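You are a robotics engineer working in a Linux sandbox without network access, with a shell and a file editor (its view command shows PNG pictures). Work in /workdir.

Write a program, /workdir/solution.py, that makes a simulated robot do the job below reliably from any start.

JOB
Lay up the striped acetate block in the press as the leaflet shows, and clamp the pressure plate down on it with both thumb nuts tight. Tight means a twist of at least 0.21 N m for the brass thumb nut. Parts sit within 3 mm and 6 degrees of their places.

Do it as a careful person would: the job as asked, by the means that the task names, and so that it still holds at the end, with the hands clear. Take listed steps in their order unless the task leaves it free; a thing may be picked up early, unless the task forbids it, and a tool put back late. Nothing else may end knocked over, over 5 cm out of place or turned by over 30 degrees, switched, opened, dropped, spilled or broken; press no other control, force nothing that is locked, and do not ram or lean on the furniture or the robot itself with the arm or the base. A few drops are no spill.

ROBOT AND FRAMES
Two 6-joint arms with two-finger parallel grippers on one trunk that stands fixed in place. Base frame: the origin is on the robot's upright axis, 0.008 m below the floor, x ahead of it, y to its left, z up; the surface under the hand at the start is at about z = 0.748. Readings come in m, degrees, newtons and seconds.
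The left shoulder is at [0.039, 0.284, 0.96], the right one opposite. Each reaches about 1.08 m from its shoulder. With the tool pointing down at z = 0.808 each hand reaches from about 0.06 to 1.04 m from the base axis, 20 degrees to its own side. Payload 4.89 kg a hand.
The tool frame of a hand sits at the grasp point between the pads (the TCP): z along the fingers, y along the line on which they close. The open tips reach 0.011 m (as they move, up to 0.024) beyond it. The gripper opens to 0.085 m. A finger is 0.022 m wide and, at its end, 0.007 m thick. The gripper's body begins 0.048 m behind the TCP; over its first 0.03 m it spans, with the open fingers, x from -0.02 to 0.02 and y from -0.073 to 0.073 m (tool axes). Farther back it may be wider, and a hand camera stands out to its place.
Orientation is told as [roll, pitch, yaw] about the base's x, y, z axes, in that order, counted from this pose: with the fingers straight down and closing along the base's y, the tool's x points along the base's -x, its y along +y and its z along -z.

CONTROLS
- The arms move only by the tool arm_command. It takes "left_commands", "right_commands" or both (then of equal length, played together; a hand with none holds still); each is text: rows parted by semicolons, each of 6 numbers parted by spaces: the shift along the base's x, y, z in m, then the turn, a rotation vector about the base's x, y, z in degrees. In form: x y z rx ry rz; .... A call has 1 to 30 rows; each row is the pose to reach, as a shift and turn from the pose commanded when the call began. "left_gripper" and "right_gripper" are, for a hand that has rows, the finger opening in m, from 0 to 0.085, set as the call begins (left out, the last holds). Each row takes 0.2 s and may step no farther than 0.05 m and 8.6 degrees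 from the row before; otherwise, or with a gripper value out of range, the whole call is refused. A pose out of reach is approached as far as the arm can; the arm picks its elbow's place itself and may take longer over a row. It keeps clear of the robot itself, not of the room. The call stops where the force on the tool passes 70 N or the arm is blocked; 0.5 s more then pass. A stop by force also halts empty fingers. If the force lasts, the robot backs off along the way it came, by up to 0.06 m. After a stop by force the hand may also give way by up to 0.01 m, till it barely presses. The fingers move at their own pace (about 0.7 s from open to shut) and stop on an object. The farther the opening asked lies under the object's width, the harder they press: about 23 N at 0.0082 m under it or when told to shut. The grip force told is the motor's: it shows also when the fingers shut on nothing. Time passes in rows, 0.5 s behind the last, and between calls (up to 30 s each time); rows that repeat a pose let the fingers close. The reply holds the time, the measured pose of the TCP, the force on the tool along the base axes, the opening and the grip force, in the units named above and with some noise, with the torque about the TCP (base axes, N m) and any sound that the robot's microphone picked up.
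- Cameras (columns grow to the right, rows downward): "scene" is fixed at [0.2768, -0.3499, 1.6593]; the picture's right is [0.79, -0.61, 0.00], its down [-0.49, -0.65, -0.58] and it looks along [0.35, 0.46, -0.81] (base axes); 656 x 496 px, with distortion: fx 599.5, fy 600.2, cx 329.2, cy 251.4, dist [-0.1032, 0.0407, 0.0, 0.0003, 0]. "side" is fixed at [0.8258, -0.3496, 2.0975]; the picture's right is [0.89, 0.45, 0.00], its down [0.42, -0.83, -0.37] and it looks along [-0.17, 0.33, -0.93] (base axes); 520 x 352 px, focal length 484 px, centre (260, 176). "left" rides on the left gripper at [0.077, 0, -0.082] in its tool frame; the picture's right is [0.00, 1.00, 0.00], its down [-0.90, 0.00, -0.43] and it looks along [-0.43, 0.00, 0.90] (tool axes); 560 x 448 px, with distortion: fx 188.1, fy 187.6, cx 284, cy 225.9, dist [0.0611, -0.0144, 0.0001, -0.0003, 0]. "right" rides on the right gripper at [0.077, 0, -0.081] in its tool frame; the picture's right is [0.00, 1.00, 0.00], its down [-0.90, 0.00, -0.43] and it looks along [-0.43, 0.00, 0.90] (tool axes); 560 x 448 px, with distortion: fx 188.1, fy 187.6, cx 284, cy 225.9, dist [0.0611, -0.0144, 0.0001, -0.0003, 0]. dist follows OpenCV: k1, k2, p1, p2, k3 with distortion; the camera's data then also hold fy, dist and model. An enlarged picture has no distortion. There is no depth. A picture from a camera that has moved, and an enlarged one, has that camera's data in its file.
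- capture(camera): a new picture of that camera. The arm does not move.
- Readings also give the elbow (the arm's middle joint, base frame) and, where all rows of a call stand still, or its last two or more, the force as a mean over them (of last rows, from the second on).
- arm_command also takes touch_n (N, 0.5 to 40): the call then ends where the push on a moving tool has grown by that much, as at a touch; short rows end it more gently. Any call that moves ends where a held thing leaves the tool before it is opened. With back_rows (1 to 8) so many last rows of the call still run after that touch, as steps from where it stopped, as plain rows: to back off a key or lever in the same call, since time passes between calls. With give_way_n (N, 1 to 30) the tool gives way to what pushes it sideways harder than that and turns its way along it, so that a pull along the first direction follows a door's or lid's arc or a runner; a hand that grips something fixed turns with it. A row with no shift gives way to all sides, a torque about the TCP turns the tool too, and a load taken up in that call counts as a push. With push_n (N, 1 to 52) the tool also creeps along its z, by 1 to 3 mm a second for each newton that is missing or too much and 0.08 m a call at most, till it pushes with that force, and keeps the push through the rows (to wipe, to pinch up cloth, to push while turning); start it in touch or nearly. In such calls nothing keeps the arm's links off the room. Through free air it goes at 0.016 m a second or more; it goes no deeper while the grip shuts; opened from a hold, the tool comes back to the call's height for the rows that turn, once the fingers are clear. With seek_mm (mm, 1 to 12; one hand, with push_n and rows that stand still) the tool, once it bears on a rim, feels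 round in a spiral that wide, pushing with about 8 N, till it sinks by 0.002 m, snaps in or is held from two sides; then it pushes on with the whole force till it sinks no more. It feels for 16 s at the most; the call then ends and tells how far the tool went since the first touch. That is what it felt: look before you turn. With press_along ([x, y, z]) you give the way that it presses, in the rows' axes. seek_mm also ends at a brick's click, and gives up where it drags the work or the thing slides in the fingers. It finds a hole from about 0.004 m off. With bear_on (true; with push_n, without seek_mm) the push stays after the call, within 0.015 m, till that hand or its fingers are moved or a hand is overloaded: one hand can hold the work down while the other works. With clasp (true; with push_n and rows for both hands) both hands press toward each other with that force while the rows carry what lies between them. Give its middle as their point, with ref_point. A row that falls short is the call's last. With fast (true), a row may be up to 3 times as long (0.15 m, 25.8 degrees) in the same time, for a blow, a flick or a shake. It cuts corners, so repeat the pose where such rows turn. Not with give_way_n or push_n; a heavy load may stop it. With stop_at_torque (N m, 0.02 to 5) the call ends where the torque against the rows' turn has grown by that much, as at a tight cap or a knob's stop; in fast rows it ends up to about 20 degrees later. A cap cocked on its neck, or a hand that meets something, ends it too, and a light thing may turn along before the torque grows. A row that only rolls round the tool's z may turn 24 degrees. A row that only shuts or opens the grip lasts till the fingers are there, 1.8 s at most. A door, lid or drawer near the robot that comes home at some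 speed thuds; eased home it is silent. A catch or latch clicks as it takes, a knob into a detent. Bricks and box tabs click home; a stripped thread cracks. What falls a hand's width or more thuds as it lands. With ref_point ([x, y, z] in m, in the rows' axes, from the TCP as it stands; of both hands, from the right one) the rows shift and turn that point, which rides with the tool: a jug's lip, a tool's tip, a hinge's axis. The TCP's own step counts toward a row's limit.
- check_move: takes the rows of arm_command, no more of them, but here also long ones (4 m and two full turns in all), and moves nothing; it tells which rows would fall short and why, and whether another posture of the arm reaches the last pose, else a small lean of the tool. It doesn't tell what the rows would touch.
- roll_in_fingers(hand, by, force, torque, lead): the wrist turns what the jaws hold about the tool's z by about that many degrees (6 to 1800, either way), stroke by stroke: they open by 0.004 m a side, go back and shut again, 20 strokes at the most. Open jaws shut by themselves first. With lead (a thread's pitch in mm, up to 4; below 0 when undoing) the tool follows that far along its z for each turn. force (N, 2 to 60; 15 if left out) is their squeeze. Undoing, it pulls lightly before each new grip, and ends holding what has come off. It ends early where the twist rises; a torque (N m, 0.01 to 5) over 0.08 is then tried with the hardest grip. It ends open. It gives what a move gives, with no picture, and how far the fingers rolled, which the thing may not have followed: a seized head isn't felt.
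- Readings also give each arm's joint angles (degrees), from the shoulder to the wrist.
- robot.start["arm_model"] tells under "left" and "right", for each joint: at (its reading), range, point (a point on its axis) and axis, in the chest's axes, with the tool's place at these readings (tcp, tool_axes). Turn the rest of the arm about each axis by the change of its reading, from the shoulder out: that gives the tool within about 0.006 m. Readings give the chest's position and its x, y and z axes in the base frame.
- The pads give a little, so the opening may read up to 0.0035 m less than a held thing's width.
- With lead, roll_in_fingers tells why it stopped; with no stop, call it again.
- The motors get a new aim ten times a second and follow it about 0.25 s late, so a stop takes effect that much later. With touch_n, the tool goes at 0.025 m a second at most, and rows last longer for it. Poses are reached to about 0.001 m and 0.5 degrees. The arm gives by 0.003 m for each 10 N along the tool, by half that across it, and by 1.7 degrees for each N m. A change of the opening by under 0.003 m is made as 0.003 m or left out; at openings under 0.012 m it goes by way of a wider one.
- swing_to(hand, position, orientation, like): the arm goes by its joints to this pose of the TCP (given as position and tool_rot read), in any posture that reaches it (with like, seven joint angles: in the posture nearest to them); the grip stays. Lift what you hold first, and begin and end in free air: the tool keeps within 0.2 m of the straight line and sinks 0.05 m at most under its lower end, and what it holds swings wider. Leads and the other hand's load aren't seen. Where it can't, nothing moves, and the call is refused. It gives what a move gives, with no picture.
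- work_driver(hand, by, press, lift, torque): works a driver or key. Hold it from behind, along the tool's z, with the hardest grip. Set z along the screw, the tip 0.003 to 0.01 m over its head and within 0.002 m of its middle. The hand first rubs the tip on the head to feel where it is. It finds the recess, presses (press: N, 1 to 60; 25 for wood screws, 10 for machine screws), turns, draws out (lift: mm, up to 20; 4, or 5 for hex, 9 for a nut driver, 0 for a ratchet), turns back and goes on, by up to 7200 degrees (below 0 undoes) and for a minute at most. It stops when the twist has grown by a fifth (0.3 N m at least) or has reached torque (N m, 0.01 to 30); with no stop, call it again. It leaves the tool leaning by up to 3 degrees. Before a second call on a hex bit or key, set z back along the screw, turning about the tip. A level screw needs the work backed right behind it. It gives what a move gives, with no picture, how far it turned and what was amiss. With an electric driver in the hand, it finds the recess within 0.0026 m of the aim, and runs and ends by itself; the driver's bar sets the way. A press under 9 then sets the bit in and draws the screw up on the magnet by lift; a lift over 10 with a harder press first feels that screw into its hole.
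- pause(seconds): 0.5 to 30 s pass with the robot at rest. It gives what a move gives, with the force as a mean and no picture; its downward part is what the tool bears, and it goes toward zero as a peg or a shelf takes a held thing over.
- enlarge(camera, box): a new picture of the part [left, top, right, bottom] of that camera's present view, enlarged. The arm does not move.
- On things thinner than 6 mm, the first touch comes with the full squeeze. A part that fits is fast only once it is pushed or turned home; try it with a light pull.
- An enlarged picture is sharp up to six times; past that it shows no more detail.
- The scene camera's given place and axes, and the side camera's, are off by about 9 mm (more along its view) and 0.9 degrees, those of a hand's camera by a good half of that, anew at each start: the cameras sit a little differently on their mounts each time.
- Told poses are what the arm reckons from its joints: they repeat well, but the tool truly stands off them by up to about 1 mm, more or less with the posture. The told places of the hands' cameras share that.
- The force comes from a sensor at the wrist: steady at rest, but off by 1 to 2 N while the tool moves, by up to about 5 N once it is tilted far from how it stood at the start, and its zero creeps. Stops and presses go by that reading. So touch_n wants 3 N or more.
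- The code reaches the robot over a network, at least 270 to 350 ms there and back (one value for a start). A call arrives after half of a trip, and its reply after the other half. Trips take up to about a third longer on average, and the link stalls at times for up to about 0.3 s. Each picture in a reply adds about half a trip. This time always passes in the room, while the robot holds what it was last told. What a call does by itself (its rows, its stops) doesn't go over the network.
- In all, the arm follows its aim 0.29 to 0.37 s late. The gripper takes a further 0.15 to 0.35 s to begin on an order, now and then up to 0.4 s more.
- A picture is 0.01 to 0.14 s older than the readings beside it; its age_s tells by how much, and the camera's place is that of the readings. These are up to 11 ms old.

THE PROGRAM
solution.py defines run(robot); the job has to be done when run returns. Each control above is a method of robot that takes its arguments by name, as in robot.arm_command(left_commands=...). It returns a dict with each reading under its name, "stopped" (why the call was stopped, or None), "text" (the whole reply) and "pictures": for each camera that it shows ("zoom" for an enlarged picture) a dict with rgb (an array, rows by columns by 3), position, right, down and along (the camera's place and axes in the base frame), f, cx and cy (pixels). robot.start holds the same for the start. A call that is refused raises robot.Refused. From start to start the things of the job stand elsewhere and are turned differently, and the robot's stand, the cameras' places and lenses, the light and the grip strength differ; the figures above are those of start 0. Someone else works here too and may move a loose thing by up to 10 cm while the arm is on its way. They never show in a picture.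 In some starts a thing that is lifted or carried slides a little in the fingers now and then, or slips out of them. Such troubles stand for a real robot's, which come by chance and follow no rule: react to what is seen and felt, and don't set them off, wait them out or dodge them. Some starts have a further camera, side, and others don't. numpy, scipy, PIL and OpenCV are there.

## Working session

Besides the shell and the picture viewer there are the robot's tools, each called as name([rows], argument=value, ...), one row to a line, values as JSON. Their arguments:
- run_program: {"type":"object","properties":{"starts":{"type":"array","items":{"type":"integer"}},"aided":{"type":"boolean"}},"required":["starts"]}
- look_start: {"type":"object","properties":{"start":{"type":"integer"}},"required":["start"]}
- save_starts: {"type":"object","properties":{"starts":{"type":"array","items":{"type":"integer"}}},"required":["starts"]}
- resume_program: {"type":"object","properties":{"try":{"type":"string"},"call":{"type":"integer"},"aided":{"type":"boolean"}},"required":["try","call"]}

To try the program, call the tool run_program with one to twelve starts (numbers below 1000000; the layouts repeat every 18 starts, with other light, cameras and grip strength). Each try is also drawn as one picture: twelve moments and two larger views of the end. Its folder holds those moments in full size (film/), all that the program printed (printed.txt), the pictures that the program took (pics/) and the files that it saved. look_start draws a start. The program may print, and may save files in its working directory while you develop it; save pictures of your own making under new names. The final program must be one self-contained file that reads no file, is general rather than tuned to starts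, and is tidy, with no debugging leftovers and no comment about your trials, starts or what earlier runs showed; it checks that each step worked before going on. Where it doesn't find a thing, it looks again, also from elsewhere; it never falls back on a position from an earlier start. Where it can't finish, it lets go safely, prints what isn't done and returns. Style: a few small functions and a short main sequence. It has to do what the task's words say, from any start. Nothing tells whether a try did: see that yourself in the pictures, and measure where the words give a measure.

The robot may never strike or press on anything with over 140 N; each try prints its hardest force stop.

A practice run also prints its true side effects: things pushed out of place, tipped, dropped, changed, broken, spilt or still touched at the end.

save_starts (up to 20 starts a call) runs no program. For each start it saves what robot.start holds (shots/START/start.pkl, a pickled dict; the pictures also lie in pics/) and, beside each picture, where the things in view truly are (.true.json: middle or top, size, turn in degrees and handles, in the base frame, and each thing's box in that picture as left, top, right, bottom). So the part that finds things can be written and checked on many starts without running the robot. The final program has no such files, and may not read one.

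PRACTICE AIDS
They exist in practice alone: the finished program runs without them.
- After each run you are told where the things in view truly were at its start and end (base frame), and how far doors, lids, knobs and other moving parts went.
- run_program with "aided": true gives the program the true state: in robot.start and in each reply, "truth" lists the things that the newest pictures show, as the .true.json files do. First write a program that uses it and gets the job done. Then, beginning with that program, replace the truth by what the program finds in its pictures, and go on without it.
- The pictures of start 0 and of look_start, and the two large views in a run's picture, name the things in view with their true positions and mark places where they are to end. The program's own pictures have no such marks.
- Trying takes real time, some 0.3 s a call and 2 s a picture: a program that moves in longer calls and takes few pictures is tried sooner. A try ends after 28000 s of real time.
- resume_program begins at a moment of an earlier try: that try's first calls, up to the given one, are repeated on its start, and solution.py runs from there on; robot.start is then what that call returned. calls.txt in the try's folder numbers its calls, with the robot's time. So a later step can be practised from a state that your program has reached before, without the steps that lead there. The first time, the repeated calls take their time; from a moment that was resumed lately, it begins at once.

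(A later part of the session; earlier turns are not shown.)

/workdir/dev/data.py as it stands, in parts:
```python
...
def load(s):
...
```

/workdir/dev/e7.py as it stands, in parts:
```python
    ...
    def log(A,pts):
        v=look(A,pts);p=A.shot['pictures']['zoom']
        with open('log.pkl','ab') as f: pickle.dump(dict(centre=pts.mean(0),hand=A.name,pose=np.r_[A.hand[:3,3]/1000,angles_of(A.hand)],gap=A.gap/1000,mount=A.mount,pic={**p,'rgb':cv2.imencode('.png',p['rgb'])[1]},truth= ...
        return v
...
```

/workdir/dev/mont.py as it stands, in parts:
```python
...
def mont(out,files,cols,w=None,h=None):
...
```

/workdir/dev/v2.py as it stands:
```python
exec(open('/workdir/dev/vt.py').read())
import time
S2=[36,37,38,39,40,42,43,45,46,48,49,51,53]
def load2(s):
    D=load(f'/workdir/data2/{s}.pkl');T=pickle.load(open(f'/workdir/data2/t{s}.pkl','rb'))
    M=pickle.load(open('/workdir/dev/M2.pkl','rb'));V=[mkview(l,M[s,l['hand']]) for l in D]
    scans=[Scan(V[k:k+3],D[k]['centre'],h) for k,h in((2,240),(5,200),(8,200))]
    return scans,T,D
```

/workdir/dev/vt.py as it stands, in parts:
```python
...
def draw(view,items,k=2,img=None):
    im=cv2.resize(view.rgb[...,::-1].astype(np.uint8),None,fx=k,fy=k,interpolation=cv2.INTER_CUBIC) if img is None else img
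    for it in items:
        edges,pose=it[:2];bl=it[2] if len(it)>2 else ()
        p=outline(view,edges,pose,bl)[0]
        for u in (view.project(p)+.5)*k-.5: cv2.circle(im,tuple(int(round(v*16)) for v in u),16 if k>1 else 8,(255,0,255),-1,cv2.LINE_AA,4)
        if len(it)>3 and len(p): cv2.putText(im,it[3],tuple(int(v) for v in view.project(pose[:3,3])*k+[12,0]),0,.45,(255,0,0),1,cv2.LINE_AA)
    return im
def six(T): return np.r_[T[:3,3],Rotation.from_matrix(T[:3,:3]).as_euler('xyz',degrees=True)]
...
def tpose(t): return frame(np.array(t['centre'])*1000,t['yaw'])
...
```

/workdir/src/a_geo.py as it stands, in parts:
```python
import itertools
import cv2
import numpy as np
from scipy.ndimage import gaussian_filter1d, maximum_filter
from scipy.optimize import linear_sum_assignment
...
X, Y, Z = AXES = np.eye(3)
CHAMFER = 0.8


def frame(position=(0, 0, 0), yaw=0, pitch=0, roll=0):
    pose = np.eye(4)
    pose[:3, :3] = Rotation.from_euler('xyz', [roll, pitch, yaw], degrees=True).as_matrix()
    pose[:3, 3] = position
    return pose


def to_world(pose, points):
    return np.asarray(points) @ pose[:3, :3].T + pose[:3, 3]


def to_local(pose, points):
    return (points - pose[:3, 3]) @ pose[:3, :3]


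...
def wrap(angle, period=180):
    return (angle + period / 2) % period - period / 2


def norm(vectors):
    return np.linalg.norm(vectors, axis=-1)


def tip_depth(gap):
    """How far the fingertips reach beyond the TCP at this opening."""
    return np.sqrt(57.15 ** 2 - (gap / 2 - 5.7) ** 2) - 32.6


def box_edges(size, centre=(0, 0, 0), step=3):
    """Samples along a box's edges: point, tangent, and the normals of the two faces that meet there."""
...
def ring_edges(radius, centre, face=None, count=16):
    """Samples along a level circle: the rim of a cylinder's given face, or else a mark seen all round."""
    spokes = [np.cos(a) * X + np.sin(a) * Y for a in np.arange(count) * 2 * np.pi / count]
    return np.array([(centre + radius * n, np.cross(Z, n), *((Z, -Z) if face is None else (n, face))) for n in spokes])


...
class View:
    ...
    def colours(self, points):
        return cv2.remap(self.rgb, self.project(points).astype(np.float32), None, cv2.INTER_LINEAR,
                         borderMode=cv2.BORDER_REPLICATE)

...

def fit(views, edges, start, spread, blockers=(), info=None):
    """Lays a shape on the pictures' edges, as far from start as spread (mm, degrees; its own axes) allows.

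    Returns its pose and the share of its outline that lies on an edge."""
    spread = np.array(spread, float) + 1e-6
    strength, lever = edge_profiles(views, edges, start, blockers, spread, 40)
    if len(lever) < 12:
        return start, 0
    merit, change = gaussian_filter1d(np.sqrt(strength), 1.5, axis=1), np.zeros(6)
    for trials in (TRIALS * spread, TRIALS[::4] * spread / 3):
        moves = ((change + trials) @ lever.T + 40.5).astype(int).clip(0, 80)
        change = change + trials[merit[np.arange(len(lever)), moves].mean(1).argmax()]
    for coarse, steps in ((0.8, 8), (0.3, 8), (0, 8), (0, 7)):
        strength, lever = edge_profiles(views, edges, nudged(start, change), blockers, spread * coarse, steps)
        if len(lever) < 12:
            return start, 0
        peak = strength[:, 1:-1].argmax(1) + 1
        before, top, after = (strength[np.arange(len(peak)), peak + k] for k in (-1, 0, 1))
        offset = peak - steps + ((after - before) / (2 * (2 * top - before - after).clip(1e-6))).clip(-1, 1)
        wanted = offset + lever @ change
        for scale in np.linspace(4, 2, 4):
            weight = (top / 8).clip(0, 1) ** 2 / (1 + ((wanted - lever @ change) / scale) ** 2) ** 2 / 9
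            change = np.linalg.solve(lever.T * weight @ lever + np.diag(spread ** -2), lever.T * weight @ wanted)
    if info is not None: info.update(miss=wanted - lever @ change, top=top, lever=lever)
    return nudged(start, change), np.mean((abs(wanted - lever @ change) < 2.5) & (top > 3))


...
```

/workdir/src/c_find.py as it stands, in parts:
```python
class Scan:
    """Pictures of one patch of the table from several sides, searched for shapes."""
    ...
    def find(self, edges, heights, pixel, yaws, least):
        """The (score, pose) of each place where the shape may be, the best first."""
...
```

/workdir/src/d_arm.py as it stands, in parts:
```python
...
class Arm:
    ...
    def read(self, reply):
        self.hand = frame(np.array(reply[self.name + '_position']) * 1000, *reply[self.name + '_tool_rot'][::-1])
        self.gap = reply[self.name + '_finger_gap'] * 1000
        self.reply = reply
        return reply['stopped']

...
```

View /workdir/v/a.png

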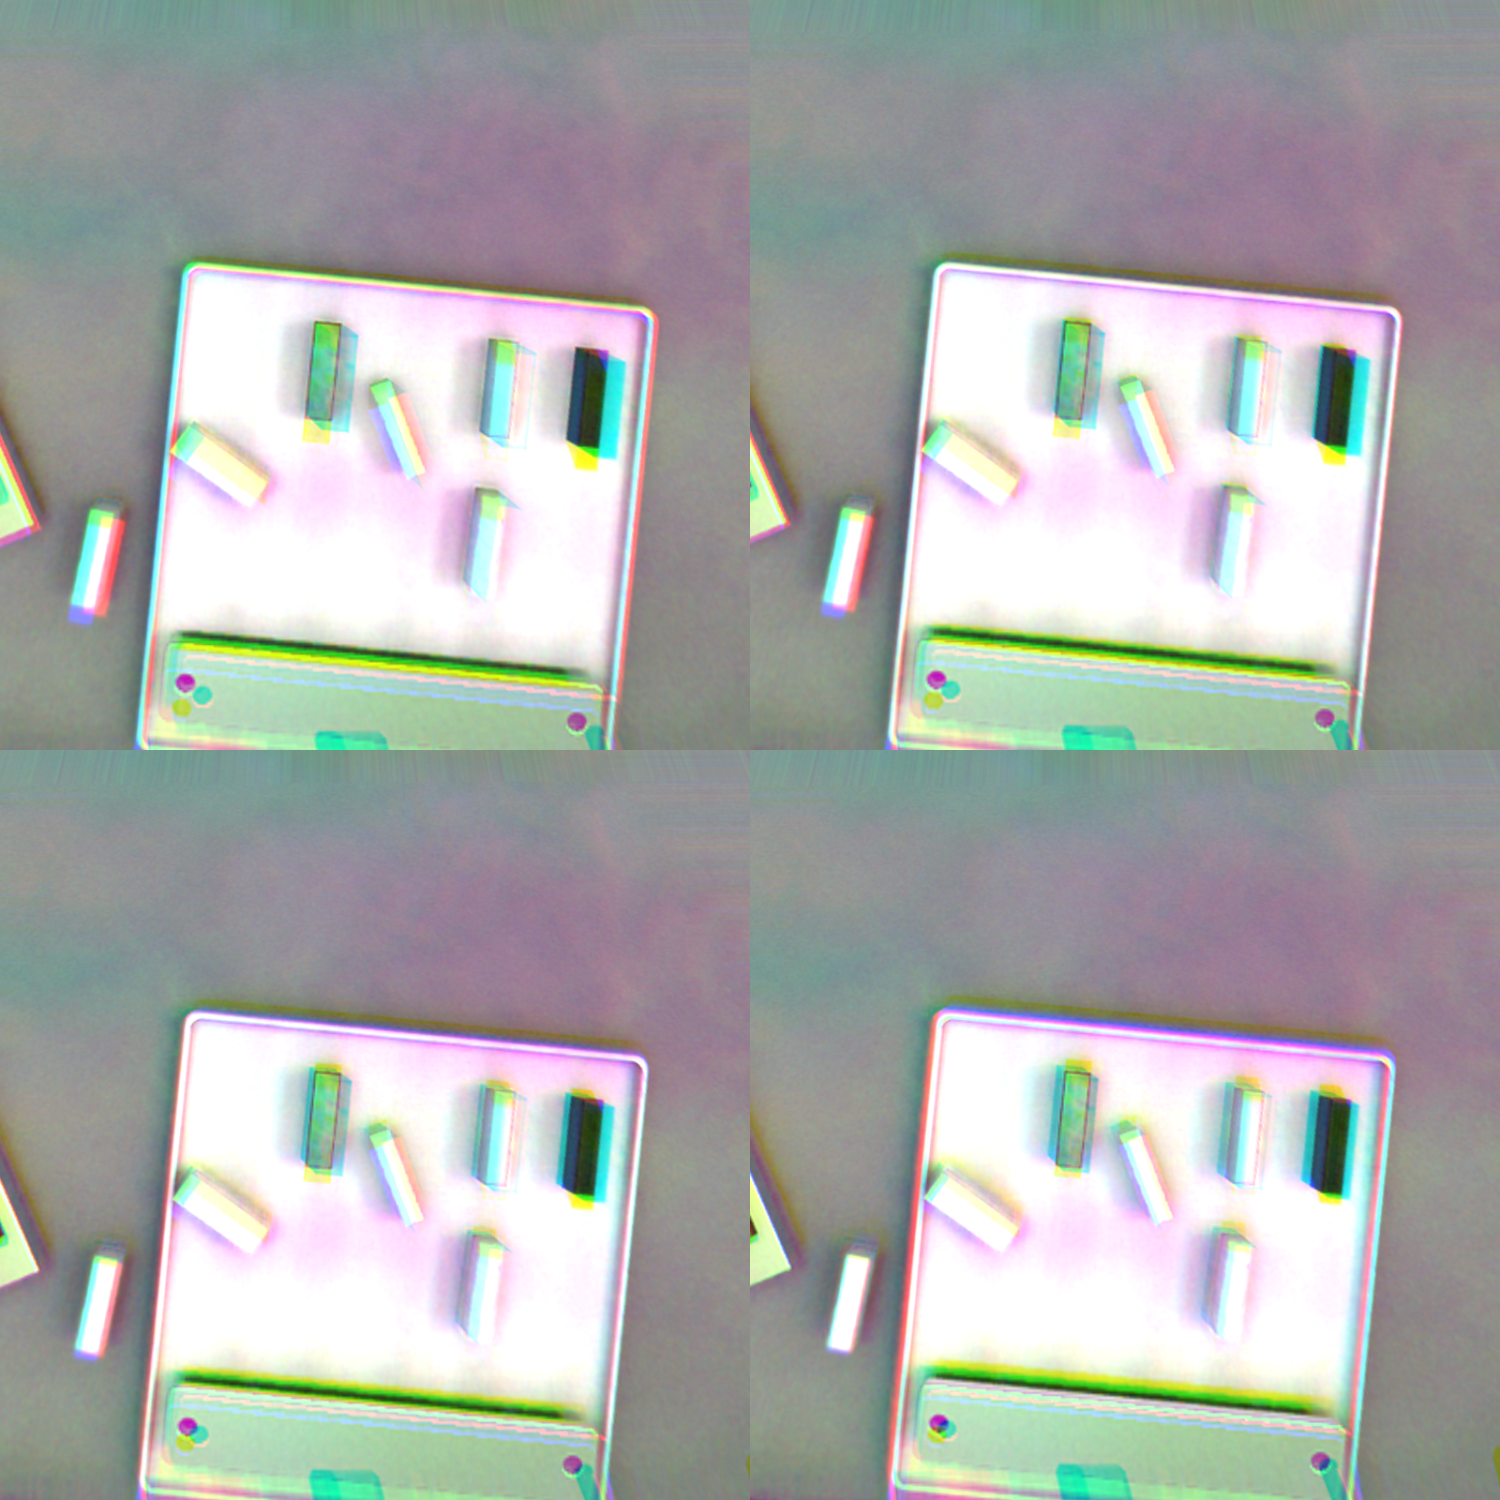

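```bash
cd /workdir && cat > dev/t.py <<'E'
exec(open('/workdir/dev/v2.py').read())
F=pickle.load(open('dev/F.pkl','rb'))
names=sorted({f[2] for f in F});y=np.array([names.index(f[2]) for f in F])
TOP=np.array([f[3][f[3][:,:3].min(1).argmin(),:3] for f in F]);SID=np.array([f[4][f[4][:,3].argmax(),:3] for f in F]);BG=np.array([f[5] for f in F])
def hsv(c): return cv2.cvtColor((c[None]/255).astype('f'),cv2.COLOR_RGB2HSV)[0]
for tag,C in(('top',TOP),('side',SID),('avg',(TOP+SID)/2)):
    h=hsv(C);h[:,0]=wrap(h[:,0]-90,360)+90
    for i in range(7): print(tag,names[i],*[np.percentile(h[y==i,k],(0,50,100)) for k in range(3)])
E
python dev/t.py
```

```text
top black [-41.72  21.09  46.72] [0.05 0.2  0.32] [0.14 0.22 0.34]
top brown [15.55 22.27 29.49] [0.59 0.68 0.78] [0.33 0.46 0.62]
top cream [ 21.99  52.58 211.56] [0.   0.13 0.25] [0.88 0.97 1.  ]
top orange [21.91 27.71 35.89] [0.47 0.8  0.93] [0.77 0.95 1.  ]
top red [-10.52  -0.48   7.74] [0.67 0.78 0.89] [0.62 0.86 1.  ]
top teal [171.87 176.1  187.35] [0.6  0.7  0.86] [0.49 0.62 0.92]
top yellow [44.6  57.27 70.58] [0.3  0.59 0.84] [0.9  0.93 1.  ]
side black [ 22.64  33.19 158.85] [0.08 0.51 0.62] [0.17 0.25 0.39]
side brown [20.45 24.69 35.94] [0.54 0.68 0.8 ] [0.17 0.34 0.58]
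side cream [22.87 35.48 59.19] [0.22 0.42 0.57] [0.46 0.64 0.93]
side orange [19.45 23.8  30.84] [0.75 0.84 0.95] [0.43 0.63 0.99]
side red [ 0.28 10.57 19.71] [0.62 0.75 0.88] [0.37 0.48 0.65]
side teal [ 92.51 136.35 166.12] [0.2  0.29 0.69] [0.24 0.29 0.47]
side yellow [33.5  41.45 51.52] [0.63 0.83 0.9 ] [0.46 0.69 1.  ]
avg black [ 16.26  30.57 216.39] [0.02 0.36 0.49] [0.16 0.23 0.36]
avg brown [17.72 23.24 31.82] [0.58 0.68 0.79] [0.28 0.4  0.56]
avg cream [22.43 40.15 74.13] [0.09 0.24 0.33] [0.69 0.8  0.95]
avg orange [20.91 26.16 33.3 ] [0.61 0.82 0.94] [0.65 0.8  0.99]
avg red [-7.05  3.2  11.65] [0.66 0.74 0.89] [0.51 0.66 0.82]
avg teal [162.83 169.48 182.25] [0.47 0.55 0.74] [0.36 0.45 0.67]
avg yellow [41.63 48.38 58.4 ] [0.53 0.68 0.85] [0.68 0.81 1.  ]
```

```bash
cd /workdir && python - <<'E'
import re
s=open('src/a_geo.py').read()
s=s.replace(", info=None):","):").replace("    if info is not None: info.update(miss=wanted - lever @ change, top=top, lever=lever)\n","")
s='"""Lays up the striped acetate block in the press and clamps it. Lengths are in mm, angles in degrees."""\n'+s
open('src/a_geo.py','w').write(s)
E
cat > src/b_shapes.py <<'E'


def pad_edges(gap):
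    """The lines that the hand's camera sees on the two finger pads."""
    lines = np.array([[(-10, 2, 2), (-10, 5, 2)], [(-6, 0, 0), (6, 0, 0)], [(11, 0, 6), (11, 0, 34)],
                      [(-11, 6.5, 5), (-11, 6.5, 34)], [(-11, 1.5, 6), (-11, 1.5, 34)], [(-11, 2.5, 37.5), (-11, 5.5, 37.5)]])
    return np.array([((point + (0, gap / 2, -tip_depth(gap))) * (1, side, 1), (b - a) / norm(b - a), Z, -Z)
                     for side in (-1, 1) for a, b in lines for point in np.linspace(a, b, 10)])


def press_edges():
    """The press's upper edges, about the middle of the pocket's floor."""
    pocket = box_edges((164, 51, 6.7), (0, 0, 3.35))
    pocket[:, 2:, :2] *= -1
    edges = np.concatenate([box_edges((226, 80, 14), (0, 0, -7)), box_edges((176, 63, 6.7), (0, 0, 3.35)), pocket,
                            *(ring_edges(3, (x, 0, 40), count=8) for x in STUDS)])
    return edges[edges[:, 0, 2] > -1]


def part_edges(kind, size):
    if kind == 'nut':
        return np.concatenate([ring_edges(15, 7.5 * Z, Z, 32), ring_edges(15, -3.5 * Z, -Z, 32), ring_edges(4.5, 7.5 * Z)])
    if kind == 'plate':
        return np.concatenate([box_edges((222.6, 38.6, 8)), *(ring_edges(5.3, (x, 0, 4)) for x in STUDS)])
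    return box_edges(size)


class Part:
    """A bar, the plate or a nut: its place in the press, and where it was last seen."""

    def __init__(self, name, size, place, colour=None):
        self.name, self.kind, self.size = name, name.split()[-1], np.array(size, float)
        self.place, self.colour, self.seen = frame(place), colour, None

    def mismatch(self, sighting):
        """How badly a sighting suits this part."""
        if sighting.kind != self.kind:
            return 1e3
        misses = [3 * (1 - sighting.score)]
        if self.kind == 'bar':
            hue, saturation, value = np.transpose([self.colour, sighting.colour])
            misses += [wrap(np.ptp(hue), 360) * min(saturation) ** 2 / 3, np.ptp(saturation) / 0.12,
                       np.ptp(np.log(value + 0.1)) / 0.17, (min(sighting.size) + 1 - self.size[0]) / 1.5]
        return norm(misses) ** 2


def parts_list():
    """The parts in the leaflet's order, the bars from the far end of the pocket to the near one."""
    parts, end = [], POCKET / 2
    for name in STRIPES:
        width, colour = BARS[name]
        parts.append(Part(name + ' bar', (width, 50, 18), (end - width / 2, 0, 9), colour))
        end -= width
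    return [*parts, Part('pressure plate', PLATE, (0, 0, 22)), *(Part('thumb nut', NUT, (x, 0, 41.5)) for x in STUDS)]
E
python - <<'E'
s=open('/workdir/src/a_geo.py').read()
s=s.replace("import itertools\n","import itertools\nfrom collections import namedtuple\n\n")
s=s.replace("CHAMFER = 0.8\n","""STRIPES = 'black cream brown orange teal red yellow red teal orange brown cream black'.split()
# Width of each bar, and the hue, saturation and value of its top.
BARS = {'black': (14, (20, 0.18, 0.22)), 'cream': (10, (50, 0.13, 0.96)), 'brown': (14, (22, 0.68, 0.46)),
        'orange': (12, (28, 0.76, 0.93)), 'teal': (11, (178, 0.7, 0.64)), 'red': (12, (0, 0.78, 0.84)),
        'yellow': (16, (56, 0.59, 0.94))}
PLATE, NUT, POCKET, STUDS, CHAMFER = (224, 40, 8), (30, 30, 15), 164, (100, -100), 0.8

Sighting = namedtuple('Sighting', 'pose size kind score colour')
""")
open('/workdir/src/a_geo.py','w').write(s)
s=open('/workdir/src/c_find.py').read()
s+='''
    def colour(self, pose, size):
        """Hue, saturation and value of a box's top, from the picture in which it glares least."""
        top = to_world(pose, np.array([[(x, y, 0.5) for x in (-0.2, 0, 0.2) for y in np.linspace(-0.4, 0.4, 15)]]) * size)
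        rgb = min((np.median(view.colours(top)[0], axis=0) for view in self.views), key=min)
        return cv2.cvtColor(rgb[None, None] / 255, cv2.COLOR_RGB2HSV)[0, 0]

    def sightings(self, feet):
        """All that looks like a part standing at one of these heights."""
        shapes = [('nut', NUT, 1, [0], 0.5), ('plate', PLATE, 2, range(-90, 90, 2), 0.5)]
        shapes += [('bar', size, 1, range(-90, 90, 5), 0.38) for w in (10, 12, 14, 16) for size in ((w, 50, 18), (18, 50, w))]
        found = []
        for kind, size, *search in shapes:
            heights = self.centre[2] + size[2] / 2 + np.union1d(feet, [15] * (kind == 'plate'))
            found += [Sighting(pose, np.array(size, float), kind, score - 0.06 * (size[0] == 18), self.colour(pose, size))
                      for score, pose in self.find(part_edges(kind, size), heights, *search)]
        return found


def overlap(a, b):
    """Whether two boxes (pose, size) cut well into each other."""
    return any((abs(to_local(one[0], to_world(other[0], CORE * other[1]))) < np.divide(one[1], 2)).all(1).any()
               for one, other in ((a, b), (b, a)))


CORE = np.array([(x, y, 0) for x in np.linspace(-0.25, 0.25, 5) for y in np.linspace(-0.42, 0.42, 9)])


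def identify(parts, sightings, fixed):
    """Gives each part the sighting that suits it best, if there is a fair one clear of the fixed boxes."""
    kept = []
    for sighting in sorted(sightings, key=lambda sighting: -sighting.score):
        if not any(overlap(sighting, other) for other in fixed + kept):
            kept.append(sighting)
    costs = [[part.mismatch(sighting) for sighting in kept] + [20] * len(parts) for part in parts]
    for part, column in zip(parts, linear_sum_assignment(costs)[1]):
        part.seen = kept[column] if column < len(kept) else None
'''
open('/workdir/src/c_find.py','w').write(s)
E
cat > dev/t.py <<'E'
exec(open('/workdir/dev/v2.py').read())
P=pickle.load(open('dev/P.pkl','rb'));A={}
for s in S2:
    sc,T,D=load2(s);z=P[s][2,3]-14;t0=time.time()
    parts=parts_list();al=[]
    for k in(1,2):
        S=Scan(sc[k].views,np.r_[sc[k].centre[:2],z],240);new=S.sightings((0,5));al+=new
        identify(parts,[p.seen for p in parts if p.seen]+new,[(P[s]@frame(-7*Z),(226,80,14))])
    r=[];A[s]=[tuple(a) for a in al]
    for p in parts:
        if not p.seen: r.append('MISSING '+p.name);continue
        d=min(norm(tpose(t)[:3,3]-p.seen.pose[:3,3]) for t in T if t['name'].split()[0]==p.name.split()[0] or p.kind=='nut')
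        oth=min(q.mismatch(p.seen) for q in parts if q.name!=p.name)
        r.append(f"{p.name[:3]}{p.mismatch(p.seen):.0f}"+(f"/{oth:.0f}" if oth<20 else '')+(f'({d:.0f})' if d>3 else '')+('L' if p.seen.size[0]==18 else ''))
    fake=[a for a in al if not any(overlap(a,p.seen) for p in parts if p.seen)]
    f=sorted((round(float(p.mismatch(a))),p.name[:3],round(float(a.score),2)) for a in fake for p in parts[6:15])[:2]
    print(s,round(time.time()-t0),*r,f)
pickle.dump(A,open('dev/A.pkl','wb'))
E
python dev/t.py
```

```text
36 11 bla5(5) cre3(3) bro1/13 ora1/15 tea1 red3 yel1 red4(4) tea2(4) ora2 bro2/11(5) cre6 bla5(4) pre1 thu0(81) thu0(5) [(5, 'bla', 0.38), (5, 'ora', 0.42)]
37 11 bla1 cre3 bro2(6) ora1/19 tea2 red1 yel2/16 red3 tea3 ora2/17 bro2/14 cre3 bla2(3) pre1 thu1(81) thu1(5) [(4, 'bro', 0.39), (4, 'ora', 0.36)]
38 11 bla2 cre3 bro2/12 ora1/19 tea1 red4 yel1/16 red4 tea1 ora2/18 bro2/16 cre2 bla2 pre1 thu0(81) thu0 [(9, 'bro', 0.39), (10, 'bla', 0.4)]
39 11 bla2 cre2 bro1/13 ora2 tea0 red1 yel1 red3/14 tea2 ora2/18 bro2/12 cre2 bla1 pre0 thu0(81) thu0 [(4, 'tea', 0.37), (5, 'bla', 0.36)]
40 11 bla2 cre2 bro2/19 ora2/17 tea1 red2 yel1 red2 tea1 ora3 bro1/19 cre1 bla2 pre1 thu0(56) thu0 [(6, 'red', 0.46), (8, 'cre', 0.33)]
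42 10 bla1 cre2 bro1 ora1/19 tea1 red3 yel1 red2 tea2 ora3/13 bro2 cre2 bla2 pre1 thu0(81) thu1 [(5, 'ora', 0.32), (5, 'red', 0.4)]
43 11 bla1 cre2 bro3/9 ora1/19 tea2 red4/17 yel2 red4/18 tea2 ora2/19 bro3 cre2 bla3 pre0 thu1(79) thu1 [(5, 'cre', 0.32), (6, 'tea', 0.41)]
45 11 bla2/18 cre3 bro2/9 ora1/15 tea2 red2 yel9/8(77) red3/19 tea5/18 ora4/19(11)L bro3/10 cre4 bla5/13 pre1 thu0 thu1(61) [(5, 'cre', 0.42), (5, 'cre', 0.45)]
46 11 bla3 cre2 bro1 ora2 tea3 red6 yel6/16 red7 tea4 ora2/13 bro4 cre2 bla4 pre2 thu1(79) thu1 [(9, 'cre', 0.38), (12, 'bla', 0.38)]
48 10 bla1 cre1 bro2/19 ora5/9 tea2 red2/19 yel4 red3/14 tea2 ora5/9 bro4/14 cre3 bla1 pre1 thu1(5) thu1(81) [(7, 'ora', 0.36), (8, 'bla', 0.34)]
49 10 bla1 cre3 bro1/17 ora2/17 tea1 red1 yel7/15 red3 tea2 ora1/12 bro1/16 cre2 bla1 pre1 thu0 thu0(81) [(5, 'bro', 0.39), (5, 'ora', 0.33)]
51 10 bla1 cre3 bro2 ora2/16 tea1 red1 yel2/14 red2 tea1 ora3 bro2/17 cre2 bla1 pre0 thu0(3) thu0(79) [(3, 'bro', 0.48), (3, 'bro', 0.49)]
53 11 bla2/19 cre1 bro1/16 ora1 tea1 red1 yel2 red1 tea1 ora1 bro1/19 cre2 bla2 pre1 thu0(80) thu0 [(4, 'red', 0.37), (4, 'tea', 0.41)]
```

```bash
cd /workdir && cat > dev/t4.py <<'E'
exec(open('/workdir/dev/v2.py').read())
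A=pickle.load(open('dev/A.pkl','rb'))
sc,T,D=load2(45)
al=[Sighting(*a) for a in A[45]];kept=[]
for a in sorted(al,key=lambda a:-a.score):
    if not any(overlap(a,b) for b in kept): kept.append(a)
kept=[a for a in kept if a.pose[1,3]>200]
for a in kept: print(six(a.pose),a.size,round(a.score,2),a.colour)
mont('v/a.png',[draw(v,[],1) for v in sc[1].views]+[draw(v,[(part_edges(a.kind,a.size),a.pose,(),f'{a.score:.2f}') for a in kept],2) for v in sc[1].views],3,640)
E
python dev/t4.py
```

```text
[695.   502.   750.64   0.     0.   -85.  ] [10. 50. 18.] 0.82 [359.68   0.7    1.  ]
[775.   508.   750.64   0.     0.   -90.  ] [12. 50. 18.] 0.8 [30.38  0.76  1.  ]
[692.   548.   750.64   0.     0.   -85.  ] [10. 50. 18.] 0.78 [174.55   0.62   0.92]
[802.   470.   750.64   0.     0.   -80.  ] [12. 50. 18.] 0.76 [22.27  0.7   0.55]
[863.   469.   755.64   0.     0.   -86.  ] [224.  40.   8.] 0.76 [33.99  0.11  0.92]
[718.   392.   750.64   0.     0.   -25.  ] [12. 50. 18.] 0.64 [35.55  0.47  1.  ]
[790.   361.   750.64   0.     0.   -55.  ] [14. 50. 18.] 0.52 [60.07  0.28  1.  ]
[708.   457.   750.64   0.     0.    50.  ] [10. 50. 18.] 0.45 [61.26  0.    1.  ]
[807.   451.   750.64   0.     0.   -80.  ] [10. 50. 18.] 0.44 [33.39  0.33  0.77]
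[693.   535.   750.64   0.     0.   -85.  ] [14. 50. 18.] 0.4 [102.3    0.25   0.36]
[776.   511.   741.64   0.     0.   -90.  ] [18. 50. 10.] 0.4 [24.72  0.81  0.87]
```

View /workdir/v/a.png

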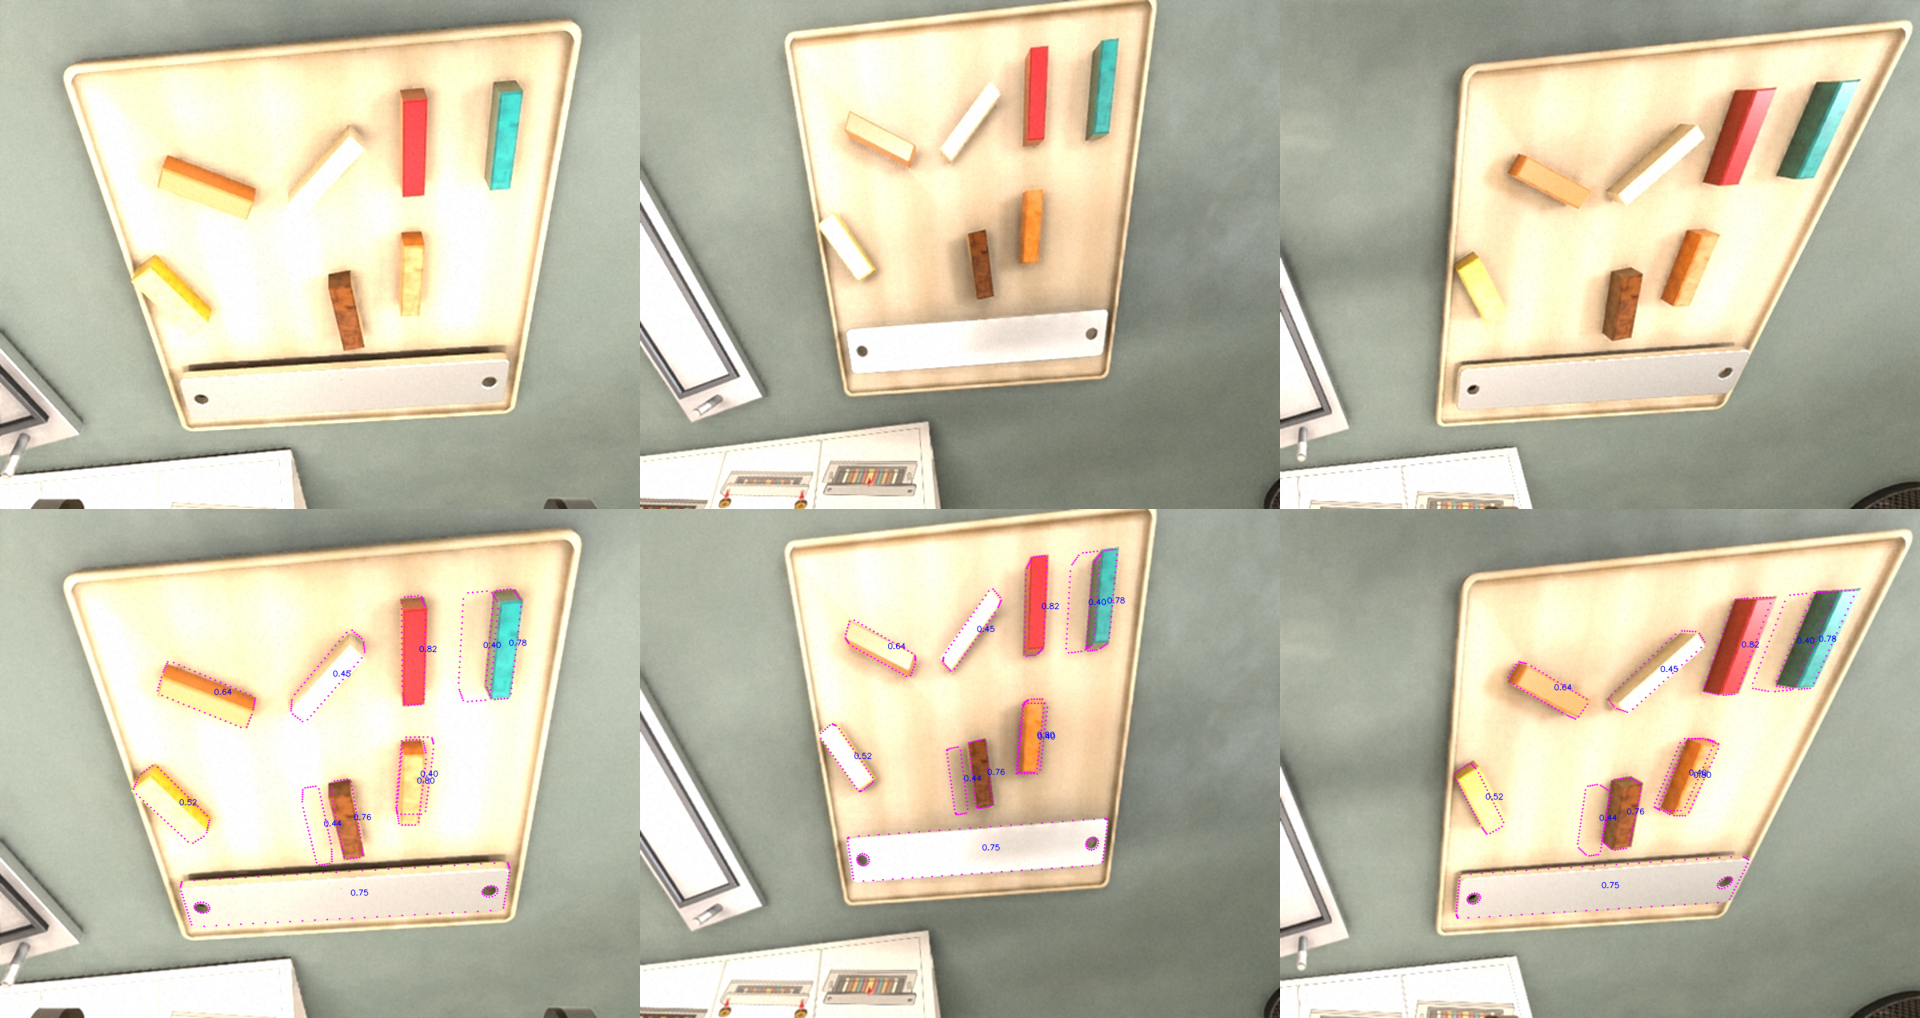

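```bash
cd /workdir && python - <<'E'
s=open('/workdir/src/c_find.py').read()
s=s[:s.index('    def sightings')]+'''    def sightings(self, feet, fixed):
        """The parts that stand at these heights over the table, on edges that nothing else accounts for."""
        shapes = [('nut', NUT, 1, [0], 0.5), ('plate', PLATE, 2, range(-90, 90, 2), 0.5)]
        shapes += [('bar', size, 1, range(-90, 90, 5), 0.36) for w in (10, 12, 14, 16) for size in ((w, 50, 18), (18, 50, w))]
        guesses, found = [], []
        for kind, size, *search in shapes:
            heights = self.centre[2] + size[2] / 2 + np.union1d(feet, [15] * (kind == 'plate'))
            guesses += [Sighting(pose, np.array(size, float), kind, score - 0.06 * lies_flat(size), None)
                        for score, pose in self.find(part_edges(kind, size), heights, *search)]
        for guess in sorted(guesses, key=lambda guess: -guess.score):
            if not any(overlap(guess, other) for other in fixed + found):
                taken = [(other[0], np.add(other[1], (3, 3, 0))) for other in fixed + found]
                stouter = guess.size + 2 * (guess.size == min(guess.size)) * (guess.kind == 'bar' and min(guess.size) < 16)
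                pose, share, size = max(((*fit(self.views, part_edges(guess.kind, size), guess.pose, (1, 1, 2, 0, 0, 2), taken), size)
                                         for size in (guess.size, stouter)), key=lambda result: result[1])
                DBG.append((share,guess,pose,size))
                if share > 0.5:
                    found.append(guess._replace(pose=pose, size=size, colour=self.colour(pose, size)))
        return found


def lies_flat(size):
    return size[0] == 18


def overlap(a, b):
    """Whether two boxes (pose, size) cut well into each other."""
    return any((abs(to_local(one[0], to_world(other[0], CORE * other[1]))) < np.divide(one[1], 2)).all(1).any()
               for one, other in ((a, b), (b, a)))


CORE = np.array(list(itertools.product(np.linspace(-0.25, 0.25, 5), np.linspace(-0.42, 0.42, 9), (-0.25, 0.25))))


def identify(parts, sightings):
    """Gives each part the sighting, new or earlier, that suits it best, if there is a fair one."""
    sightings = sightings + [part.seen for part in parts if part.seen and not any(overlap(part.seen, new) for new in sightings)]
    costs = [[part.mismatch(sighting) for sighting in sightings] + [20] * len(parts) for part in parts]
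    for part, column in zip(parts, linear_sum_assignment(costs)[1]):
        part.seen = sightings[column] if column < len(sightings) else None
'''
open('/workdir/src/c_find.py','w').write(s)
E
cat > dev/t.py <<'E'
exec(open('/workdir/dev/v2.py').read())
P=pickle.load(open('dev/P.pkl','rb'));A={}
for s in S2:
    sc,T,D=load2(s);z=P[s][2,3]-14;t0=time.time()
    parts=parts_list();al=[];DBG=[]
    for k in(1,2):
        S=Scan(sc[k].views,np.r_[sc[k].centre[:2],z],240);new=S.sightings((0,5),[(P[s]@frame(-7*Z),(226,80,14))]);al+=new
        identify(parts,new)
    r=[];A[s]=[tuple(a) for a in al]
    for p in parts:
        if not p.seen: r.append('MISSING '+p.name);continue
        d=min(norm(tpose(t)[:3,3]-p.seen.pose[:3,3]) for t in T if t['name'].split()[0]==p.name.split()[0] or p.kind=='nut')
        oth=min(q.mismatch(p.seen) for q in parts if q.name!=p.name)
        r.append(f"{p.name[:3]}{p.mismatch(p.seen):.0f}"+(f"/{oth:.0f}" if oth<20 else '')+(f'({d:.0f})' if 50>d>3 or d>3 and p.kind!='nut' else '')+('L' if p.seen.size[0]==18 else ''))
    used=[any(p.seen and p.seen.pose is d[2] for p in parts) for d in DBG]
    print(s,round(time.time()-t0),*r,'|',np.sort([d[0] for d,u in zip(DBG,used) if u])[:2],sorted([(round(float(d[0]),2),round(float(d[1].score),2)) for d,u in zip(DBG,used) if not u])[-3:])
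pickle.dump(A,open('dev/A.pkl','wb'))
E
python dev/t.py
```

```text
36 12 bla1 cre7 bro1/17 ora1/15 tea1 red3 yel1 red4 tea4 ora2/18 bro2/15 cre9/20(148)L bla5 pre1 thu0 thu0(4) | [0.58 0.69] [(0.52, 0.39), (0.63, 0.46), (0.86, 0.59)]
37 11 bla1 cre3 bro2 ora1/16 tea3 red1 yel2 red3 tea2 ora2/14 bro2/14 cre3 bla2 pre1 thu1 thu1 | [0.73 0.78] [(0.62, 0.4), (0.62, 0.41), (0.72, 0.46)]
38 11 bla2 cre2 bro2/16 ora1/16 tea1 red4 yel1 red4 tea1 ora2/14 bro2/16 cre3 bla2 pre1 thu0 thu0 | [0.71 0.76] [(0.49, 0.37), (0.67, 0.37), (0.67, 0.43)]
39 11 bla1 cre2 bro2/13 ora2/17 tea1 red1 yel1 red3/14 tea2 ora2/18 bro1/16 cre2 bla2 pre0 thu0 thu0 | [0.75 0.77] [(0.55, 0.38), (0.7, 0.39), (0.74, 0.37)]
40 10 bla2 cre1 bro2/19 ora3 tea1 red2 yel1 red2/18 tea1 ora6/14 bro2/19 cre2 bla2 pre1 thu0 thu0 | [0.78 0.82] [(0.39, 0.32), (0.51, 0.38), (0.56, 0.37)]
42 11 bla1 cre2 bro1 ora1/15 tea4 red2 yel1 red3 tea1 ora2/10 bro2 cre2 bla1 pre1 thu0 thu1 | [0.71 0.75] [(0.54, 0.42), (0.57, 0.36), (0.59, 0.36)]
43 11 bla1 cre2 bro2/9 ora2/12 tea2 red4/16 yel2 red4/14 tea3 ora1/14 bro3 cre2 bla3 pre0 thu1 thu1 | [0.72 0.76] [(0.53, 0.4), (0.55, 0.31), (0.56, 0.36)]
45 11 bla2/18 cre3 bro3/10 ora1/16 tea3/15 red2 yel8 red3/19 tea4 ora8/9 bro2/9 cre4 bla5/13 pre1 thu0 thu1 | [0.69 0.73] [(0.51, 0.4), (0.59, 0.44)]
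46 11 bla4 cre2 bro4 ora2/17 tea3 red6 yel6 red6 tea4 ora2/13 bro1 cre2 bla3 pre2 thu1 thu1 | [0.72 0.81] [(0.28, 0.38), (0.38, 0.36), (0.54, 0.39)]
48 11 bla1 cre1 bro2/19 ora5/9 tea2 red2/19 yel4 red3/14 tea2 ora4/9 bro4/14 cre3 bla1 pre1 thu1 thu1 | [0.64 0.73] [(0.4, 0.36)]
49 12 bla1 cre3 bro1/16 ora2/13 tea2 red3/18 yel7 red1 tea2 ora1/12 bro1/18 cre2/20 bla1 pre1 thu0 thu0 | [0.67 0.75] [(0.58, 0.4), (0.61, 0.43), (0.69, 0.41)]
51 11 bla1 cre2 bro1/18 ora3/16 tea1 red1 yel2 red2 tea3 ora3/18 bro1 cre3 bla1 pre0 thu0 thu0 | [0.64 0.65] [(0.65, 0.39), (0.66, 0.37), (0.72, 0.43)]
53 11 bla2/19 cre1 bro1/19 ora1/18 tea1 red1 yel2 red1 tea1 ora1/19 bro1/19 cre2 bla3 pre1 thu0 thu0 | [0.72 0.74] [(0.69, 0.43), (0.71, 0.44), (0.74, 0.39)]
```

```bash
cd /workdir && cat > dev/t4.py <<'E'
exec(open('/workdir/dev/v2.py').read())
A=pickle.load(open('dev/A.pkl','rb'));ims=[]
for s in (36,39,53):
  sc,T,D=load2(s)
  al=[Sighting(*a) for a in A[s] if a[3]<.55]
  for k in(1,2): ims.append(draw(sc[k].views[1],[(part_edges(a.kind,a.size),a.pose,(),f'{a.score:.2f}') for a in al],2))
mont('v/a.png',ims,3,640)
for s in S2:
  sc,T,D=load2(s)
  print(s,[np.percentile(norm(gaussian_filter1d(cv2.blur(sc[k].views[1].rgb,(5,1)),.9,axis=0,order=1)),(25,50,80)) for k in(1,2)])
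E
python dev/t4.py
```

```text
36 [array([0.36, 0.7 , 1.92]), array([0.46, 0.84, 1.97])]
37 [array([0.69, 1.3 , 3.41]), array([0.7 , 1.21, 2.69])]
38 [array([0.64, 1.17, 2.98]), array([0.64, 1.17, 2.97])]
39 [array([0.35, 0.77, 2.73]), array([0.67, 1.2 , 2.9 ])]
40 [array([0.35, 0.69, 1.97]), array([0.69, 1.21, 2.68])]
42 [array([0.41, 0.83, 3.01]), array([0.31, 0.63, 2.35])]
43 [array([0.75, 1.32, 2.84]), array([0.74, 1.27, 2.63])]
45 [array([0.62, 1.16, 3.23]), array([0.64, 1.12, 2.46])]
46 [array([0.6 , 1.04, 2.27]), array([0.43, 0.75, 1.69])]
48 [array([0.4 , 0.76, 2.01]), array([0.61, 1.06, 2.24])]
49 [array([0.47, 0.87, 2.18]), array([0.38, 0.71, 1.85])]
51 [array([0.45, 0.86, 2.56]), array([0.36, 0.65, 1.71])]
53 [array([0.35, 0.66, 1.78]), array([0.61, 1.04, 2.2 ])]
```

View /workdir/v/a.png

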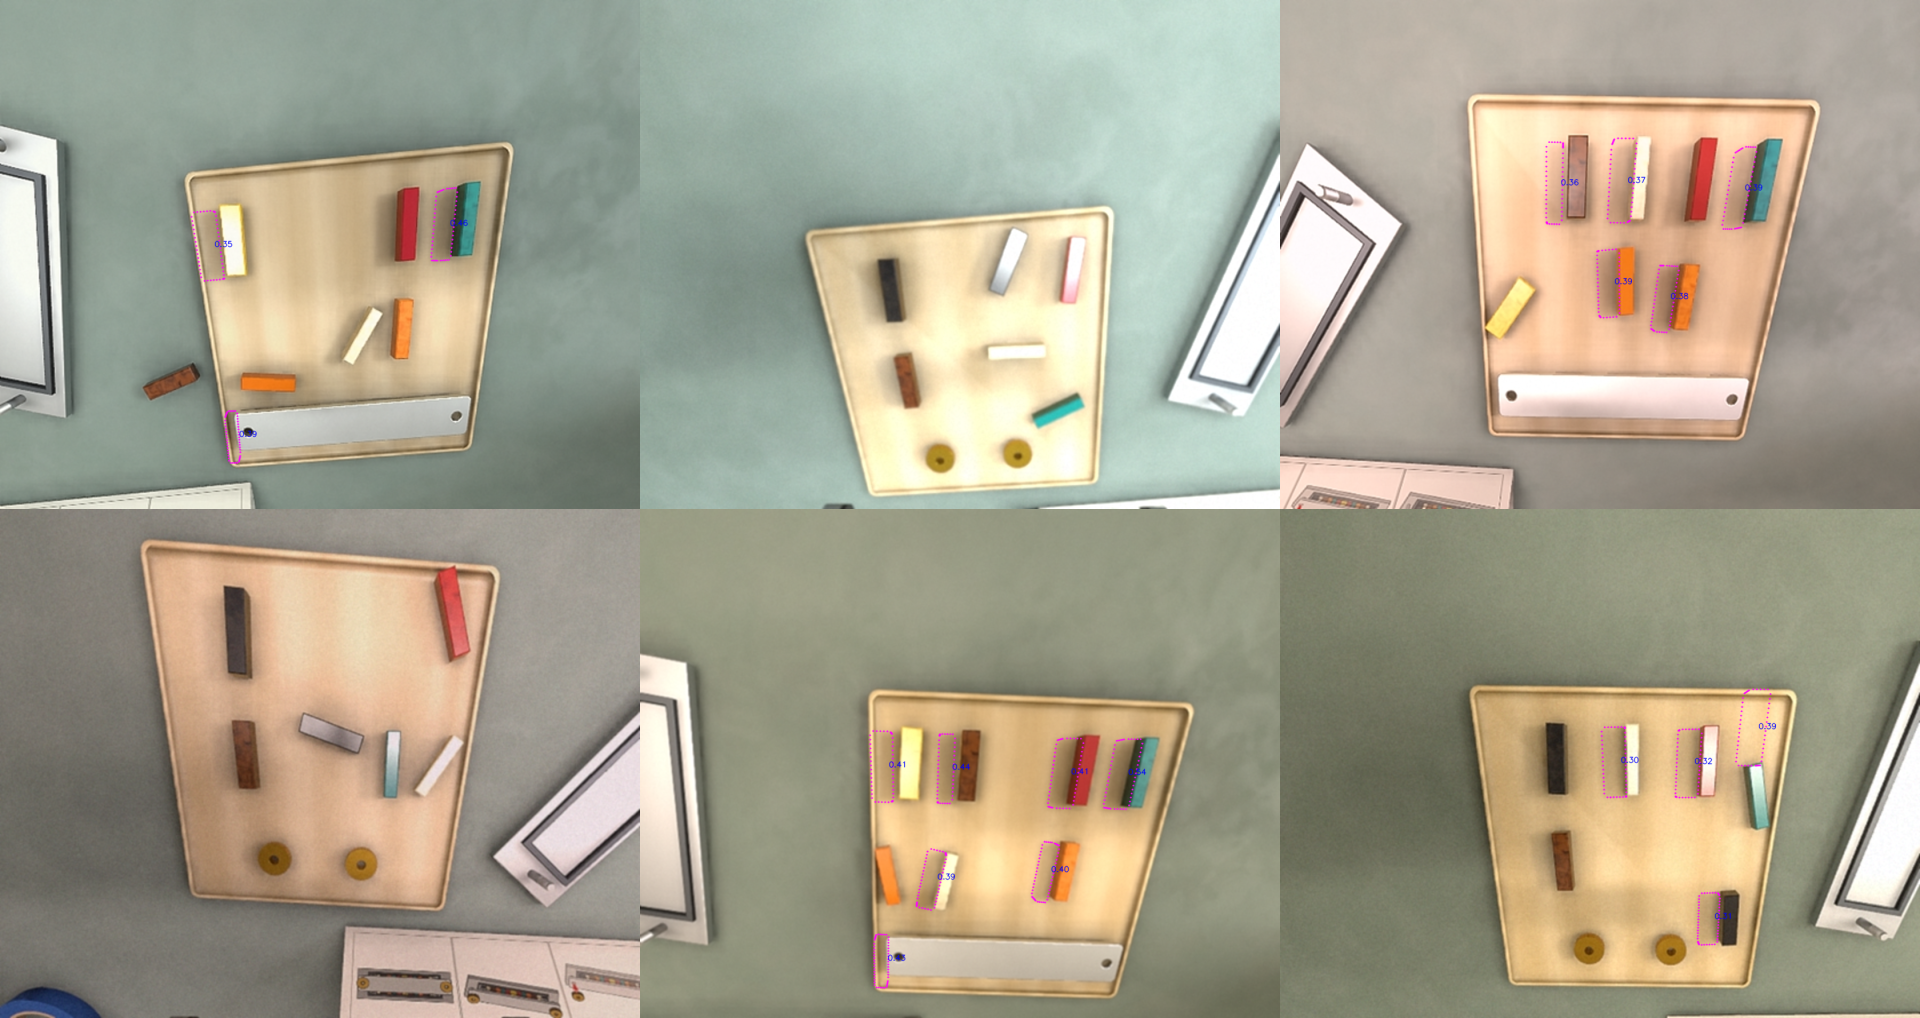

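```bash
cd /workdir && python - <<'E'
s=open('/workdir/src/a_geo.py').read()
s=s.replace("np.mean((abs(wanted - lever @ change) < 2.5) & (top > 3))","np.mean((abs(wanted - lever @ change) < 2.5) * np.interp(top, (4, 10), (0, 1)))")
open('/workdir/src/a_geo.py','w').write(s)
s=open('/workdir/src/b_shapes.py').read()
s=s.replace("3 * (1 - sighting.score)","max(0.85 - sighting.score, 0) / 0.11").replace("min(sighting.size) + 1 -","min(sighting.size) -")
open('/workdir/src/b_shapes.py','w').write(s)
s=open('/workdir/src/c_find.py').read()
s=s.replace("share > 0.5","share > 0.45").replace("[20] *","[25] *").replace("guess._replace(pose=pose, size=size, colour=self.colour(pose, size))","Sighting(pose, size, guess.kind, (guess.score + share) / 2, self.colour(pose, size))")
open('/workdir/src/c_find.py','w').write(s)
E
python dev/t.py
```

```text
36 12 bla3 cre5 bro1/12 ora0/16 tea1 red3 yel1 red2 tea3 ora1/19 bro0/14 cre9 bla4 pre2 thu0(4) thu0 | [0.69 0.73] [(0.45, 0.46), (0.52, 0.39), (0.54, 0.35)]
37 12 bla0 cre1 bro1 ora0/17 tea2 red0 yel2/20 red2 tea3 ora1/15 bro1/12 cre3 bla1 pre0 thu0 thu0 | [0.73 0.78] [(0.55, 0.49), (0.61, 0.41), (0.69, 0.46)]
38 12 bla1 cre1 bro1/13 ora1/17 tea1 red4 yel0/19 red3 tea2 ora1/15 bro1/14 cre4 bla1 pre1 thu0 thu0 | [0.71 0.73] [(0.35, 0.37), (0.5, 0.37), (0.53, 0.43)]
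39 13 bla1 cre1 bro0/14 ora1/19 tea1 red0 yel0/18 red2/15 tea2 ora1/17 bro1/10 cre3 bla0 pre0 thu0 thu0 | [0.74 0.77] [(0.44, 0.37), (0.54, 0.39), (0.58, 0.37)]
40 13 bla1 cre2 bro1/16 ora2 tea1 red1 yel1 red1/19 tea1 ora3/14 bro1/17 cre0 bla3 pre1 thu0 thu0 | [0.78 0.82] [(0.3, 0.32), (0.33, 0.32), (0.36, 0.37)]
42 13 bla0 cre2 bro0 ora2/11 tea1 red2 yel0/19 red1 tea2 ora1/17 bro2 cre3 bla1 pre1 thu0 thu0 | [0.71 0.75] [(0.44, 0.36), (0.49, 0.42), (0.56, 0.36)]
43 13 bla2 cre2 bro2 ora0/16 tea2 red3/15 yel2 red3/15 tea3 ora1/15 bro3/9 cre2 bla0 pre1 thu0 thu0 | [0.72 0.76] [(0.38, 0.37), (0.43, 0.36), (0.55, 0.36)]
45 13 bla1/18 cre2 bro3/9 ora0/18 tea2 red1 yel11 red2/19 tea3/14 ora7/12 bro2/7 cre6 bla4/12 pre1 thu0 thu0 | [0.67 0.69] [(0.35, 0.42), (0.42, 0.44), (0.48, 0.41)]
46 13 bla2 cre1 bro1/18 ora1/14 tea3 red5 yel5/18 red6 tea4 ora1/18 bro3 cre3 bla3 pre2 thu0 thu0 | [0.71 0.81] [(0.23, 0.38), (0.32, 0.36), (0.33, 0.39)]
48 12 bla0 cre0 bro1/16 ora4/12 tea2 red2/19 yel3 red2/15 tea2 ora4/12 bro3/12 cre6 bla0 pre2 thu0 thu0 | [0.63 0.73] [(0.21, 0.36)]
49 13 bla0 cre3 bro2/17 ora0/13 tea1 red2 yel6/18 red3/19 tea2 ora1/14 bro0/14 cre4 bla0 pre3 thu0 thu0 | [0.67 0.75] [(0.54, 0.39), (0.57, 0.4), (0.58, 0.41)]
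51 13 bla0 cre3 bro0/15 ora2/17 tea1 red0 yel2/17 red2 tea1 ora2/18 bro1/19 cre5 bla1 pre1 thu0 thu0 | [0.64 0.65] [(0.48, 0.37), (0.53, 0.39), (0.57, 0.43)]
53 13 bla1/18 cre0 bro0/17 ora0/20 tea1 red0 yel1/20 red0 tea2 ora0/19 bro0/16 cre3 bla2 pre2 thu0 thu0 | [0.72 0.74] [(0.5, 0.44), (0.58, 0.39), (0.67, 0.43)]
```

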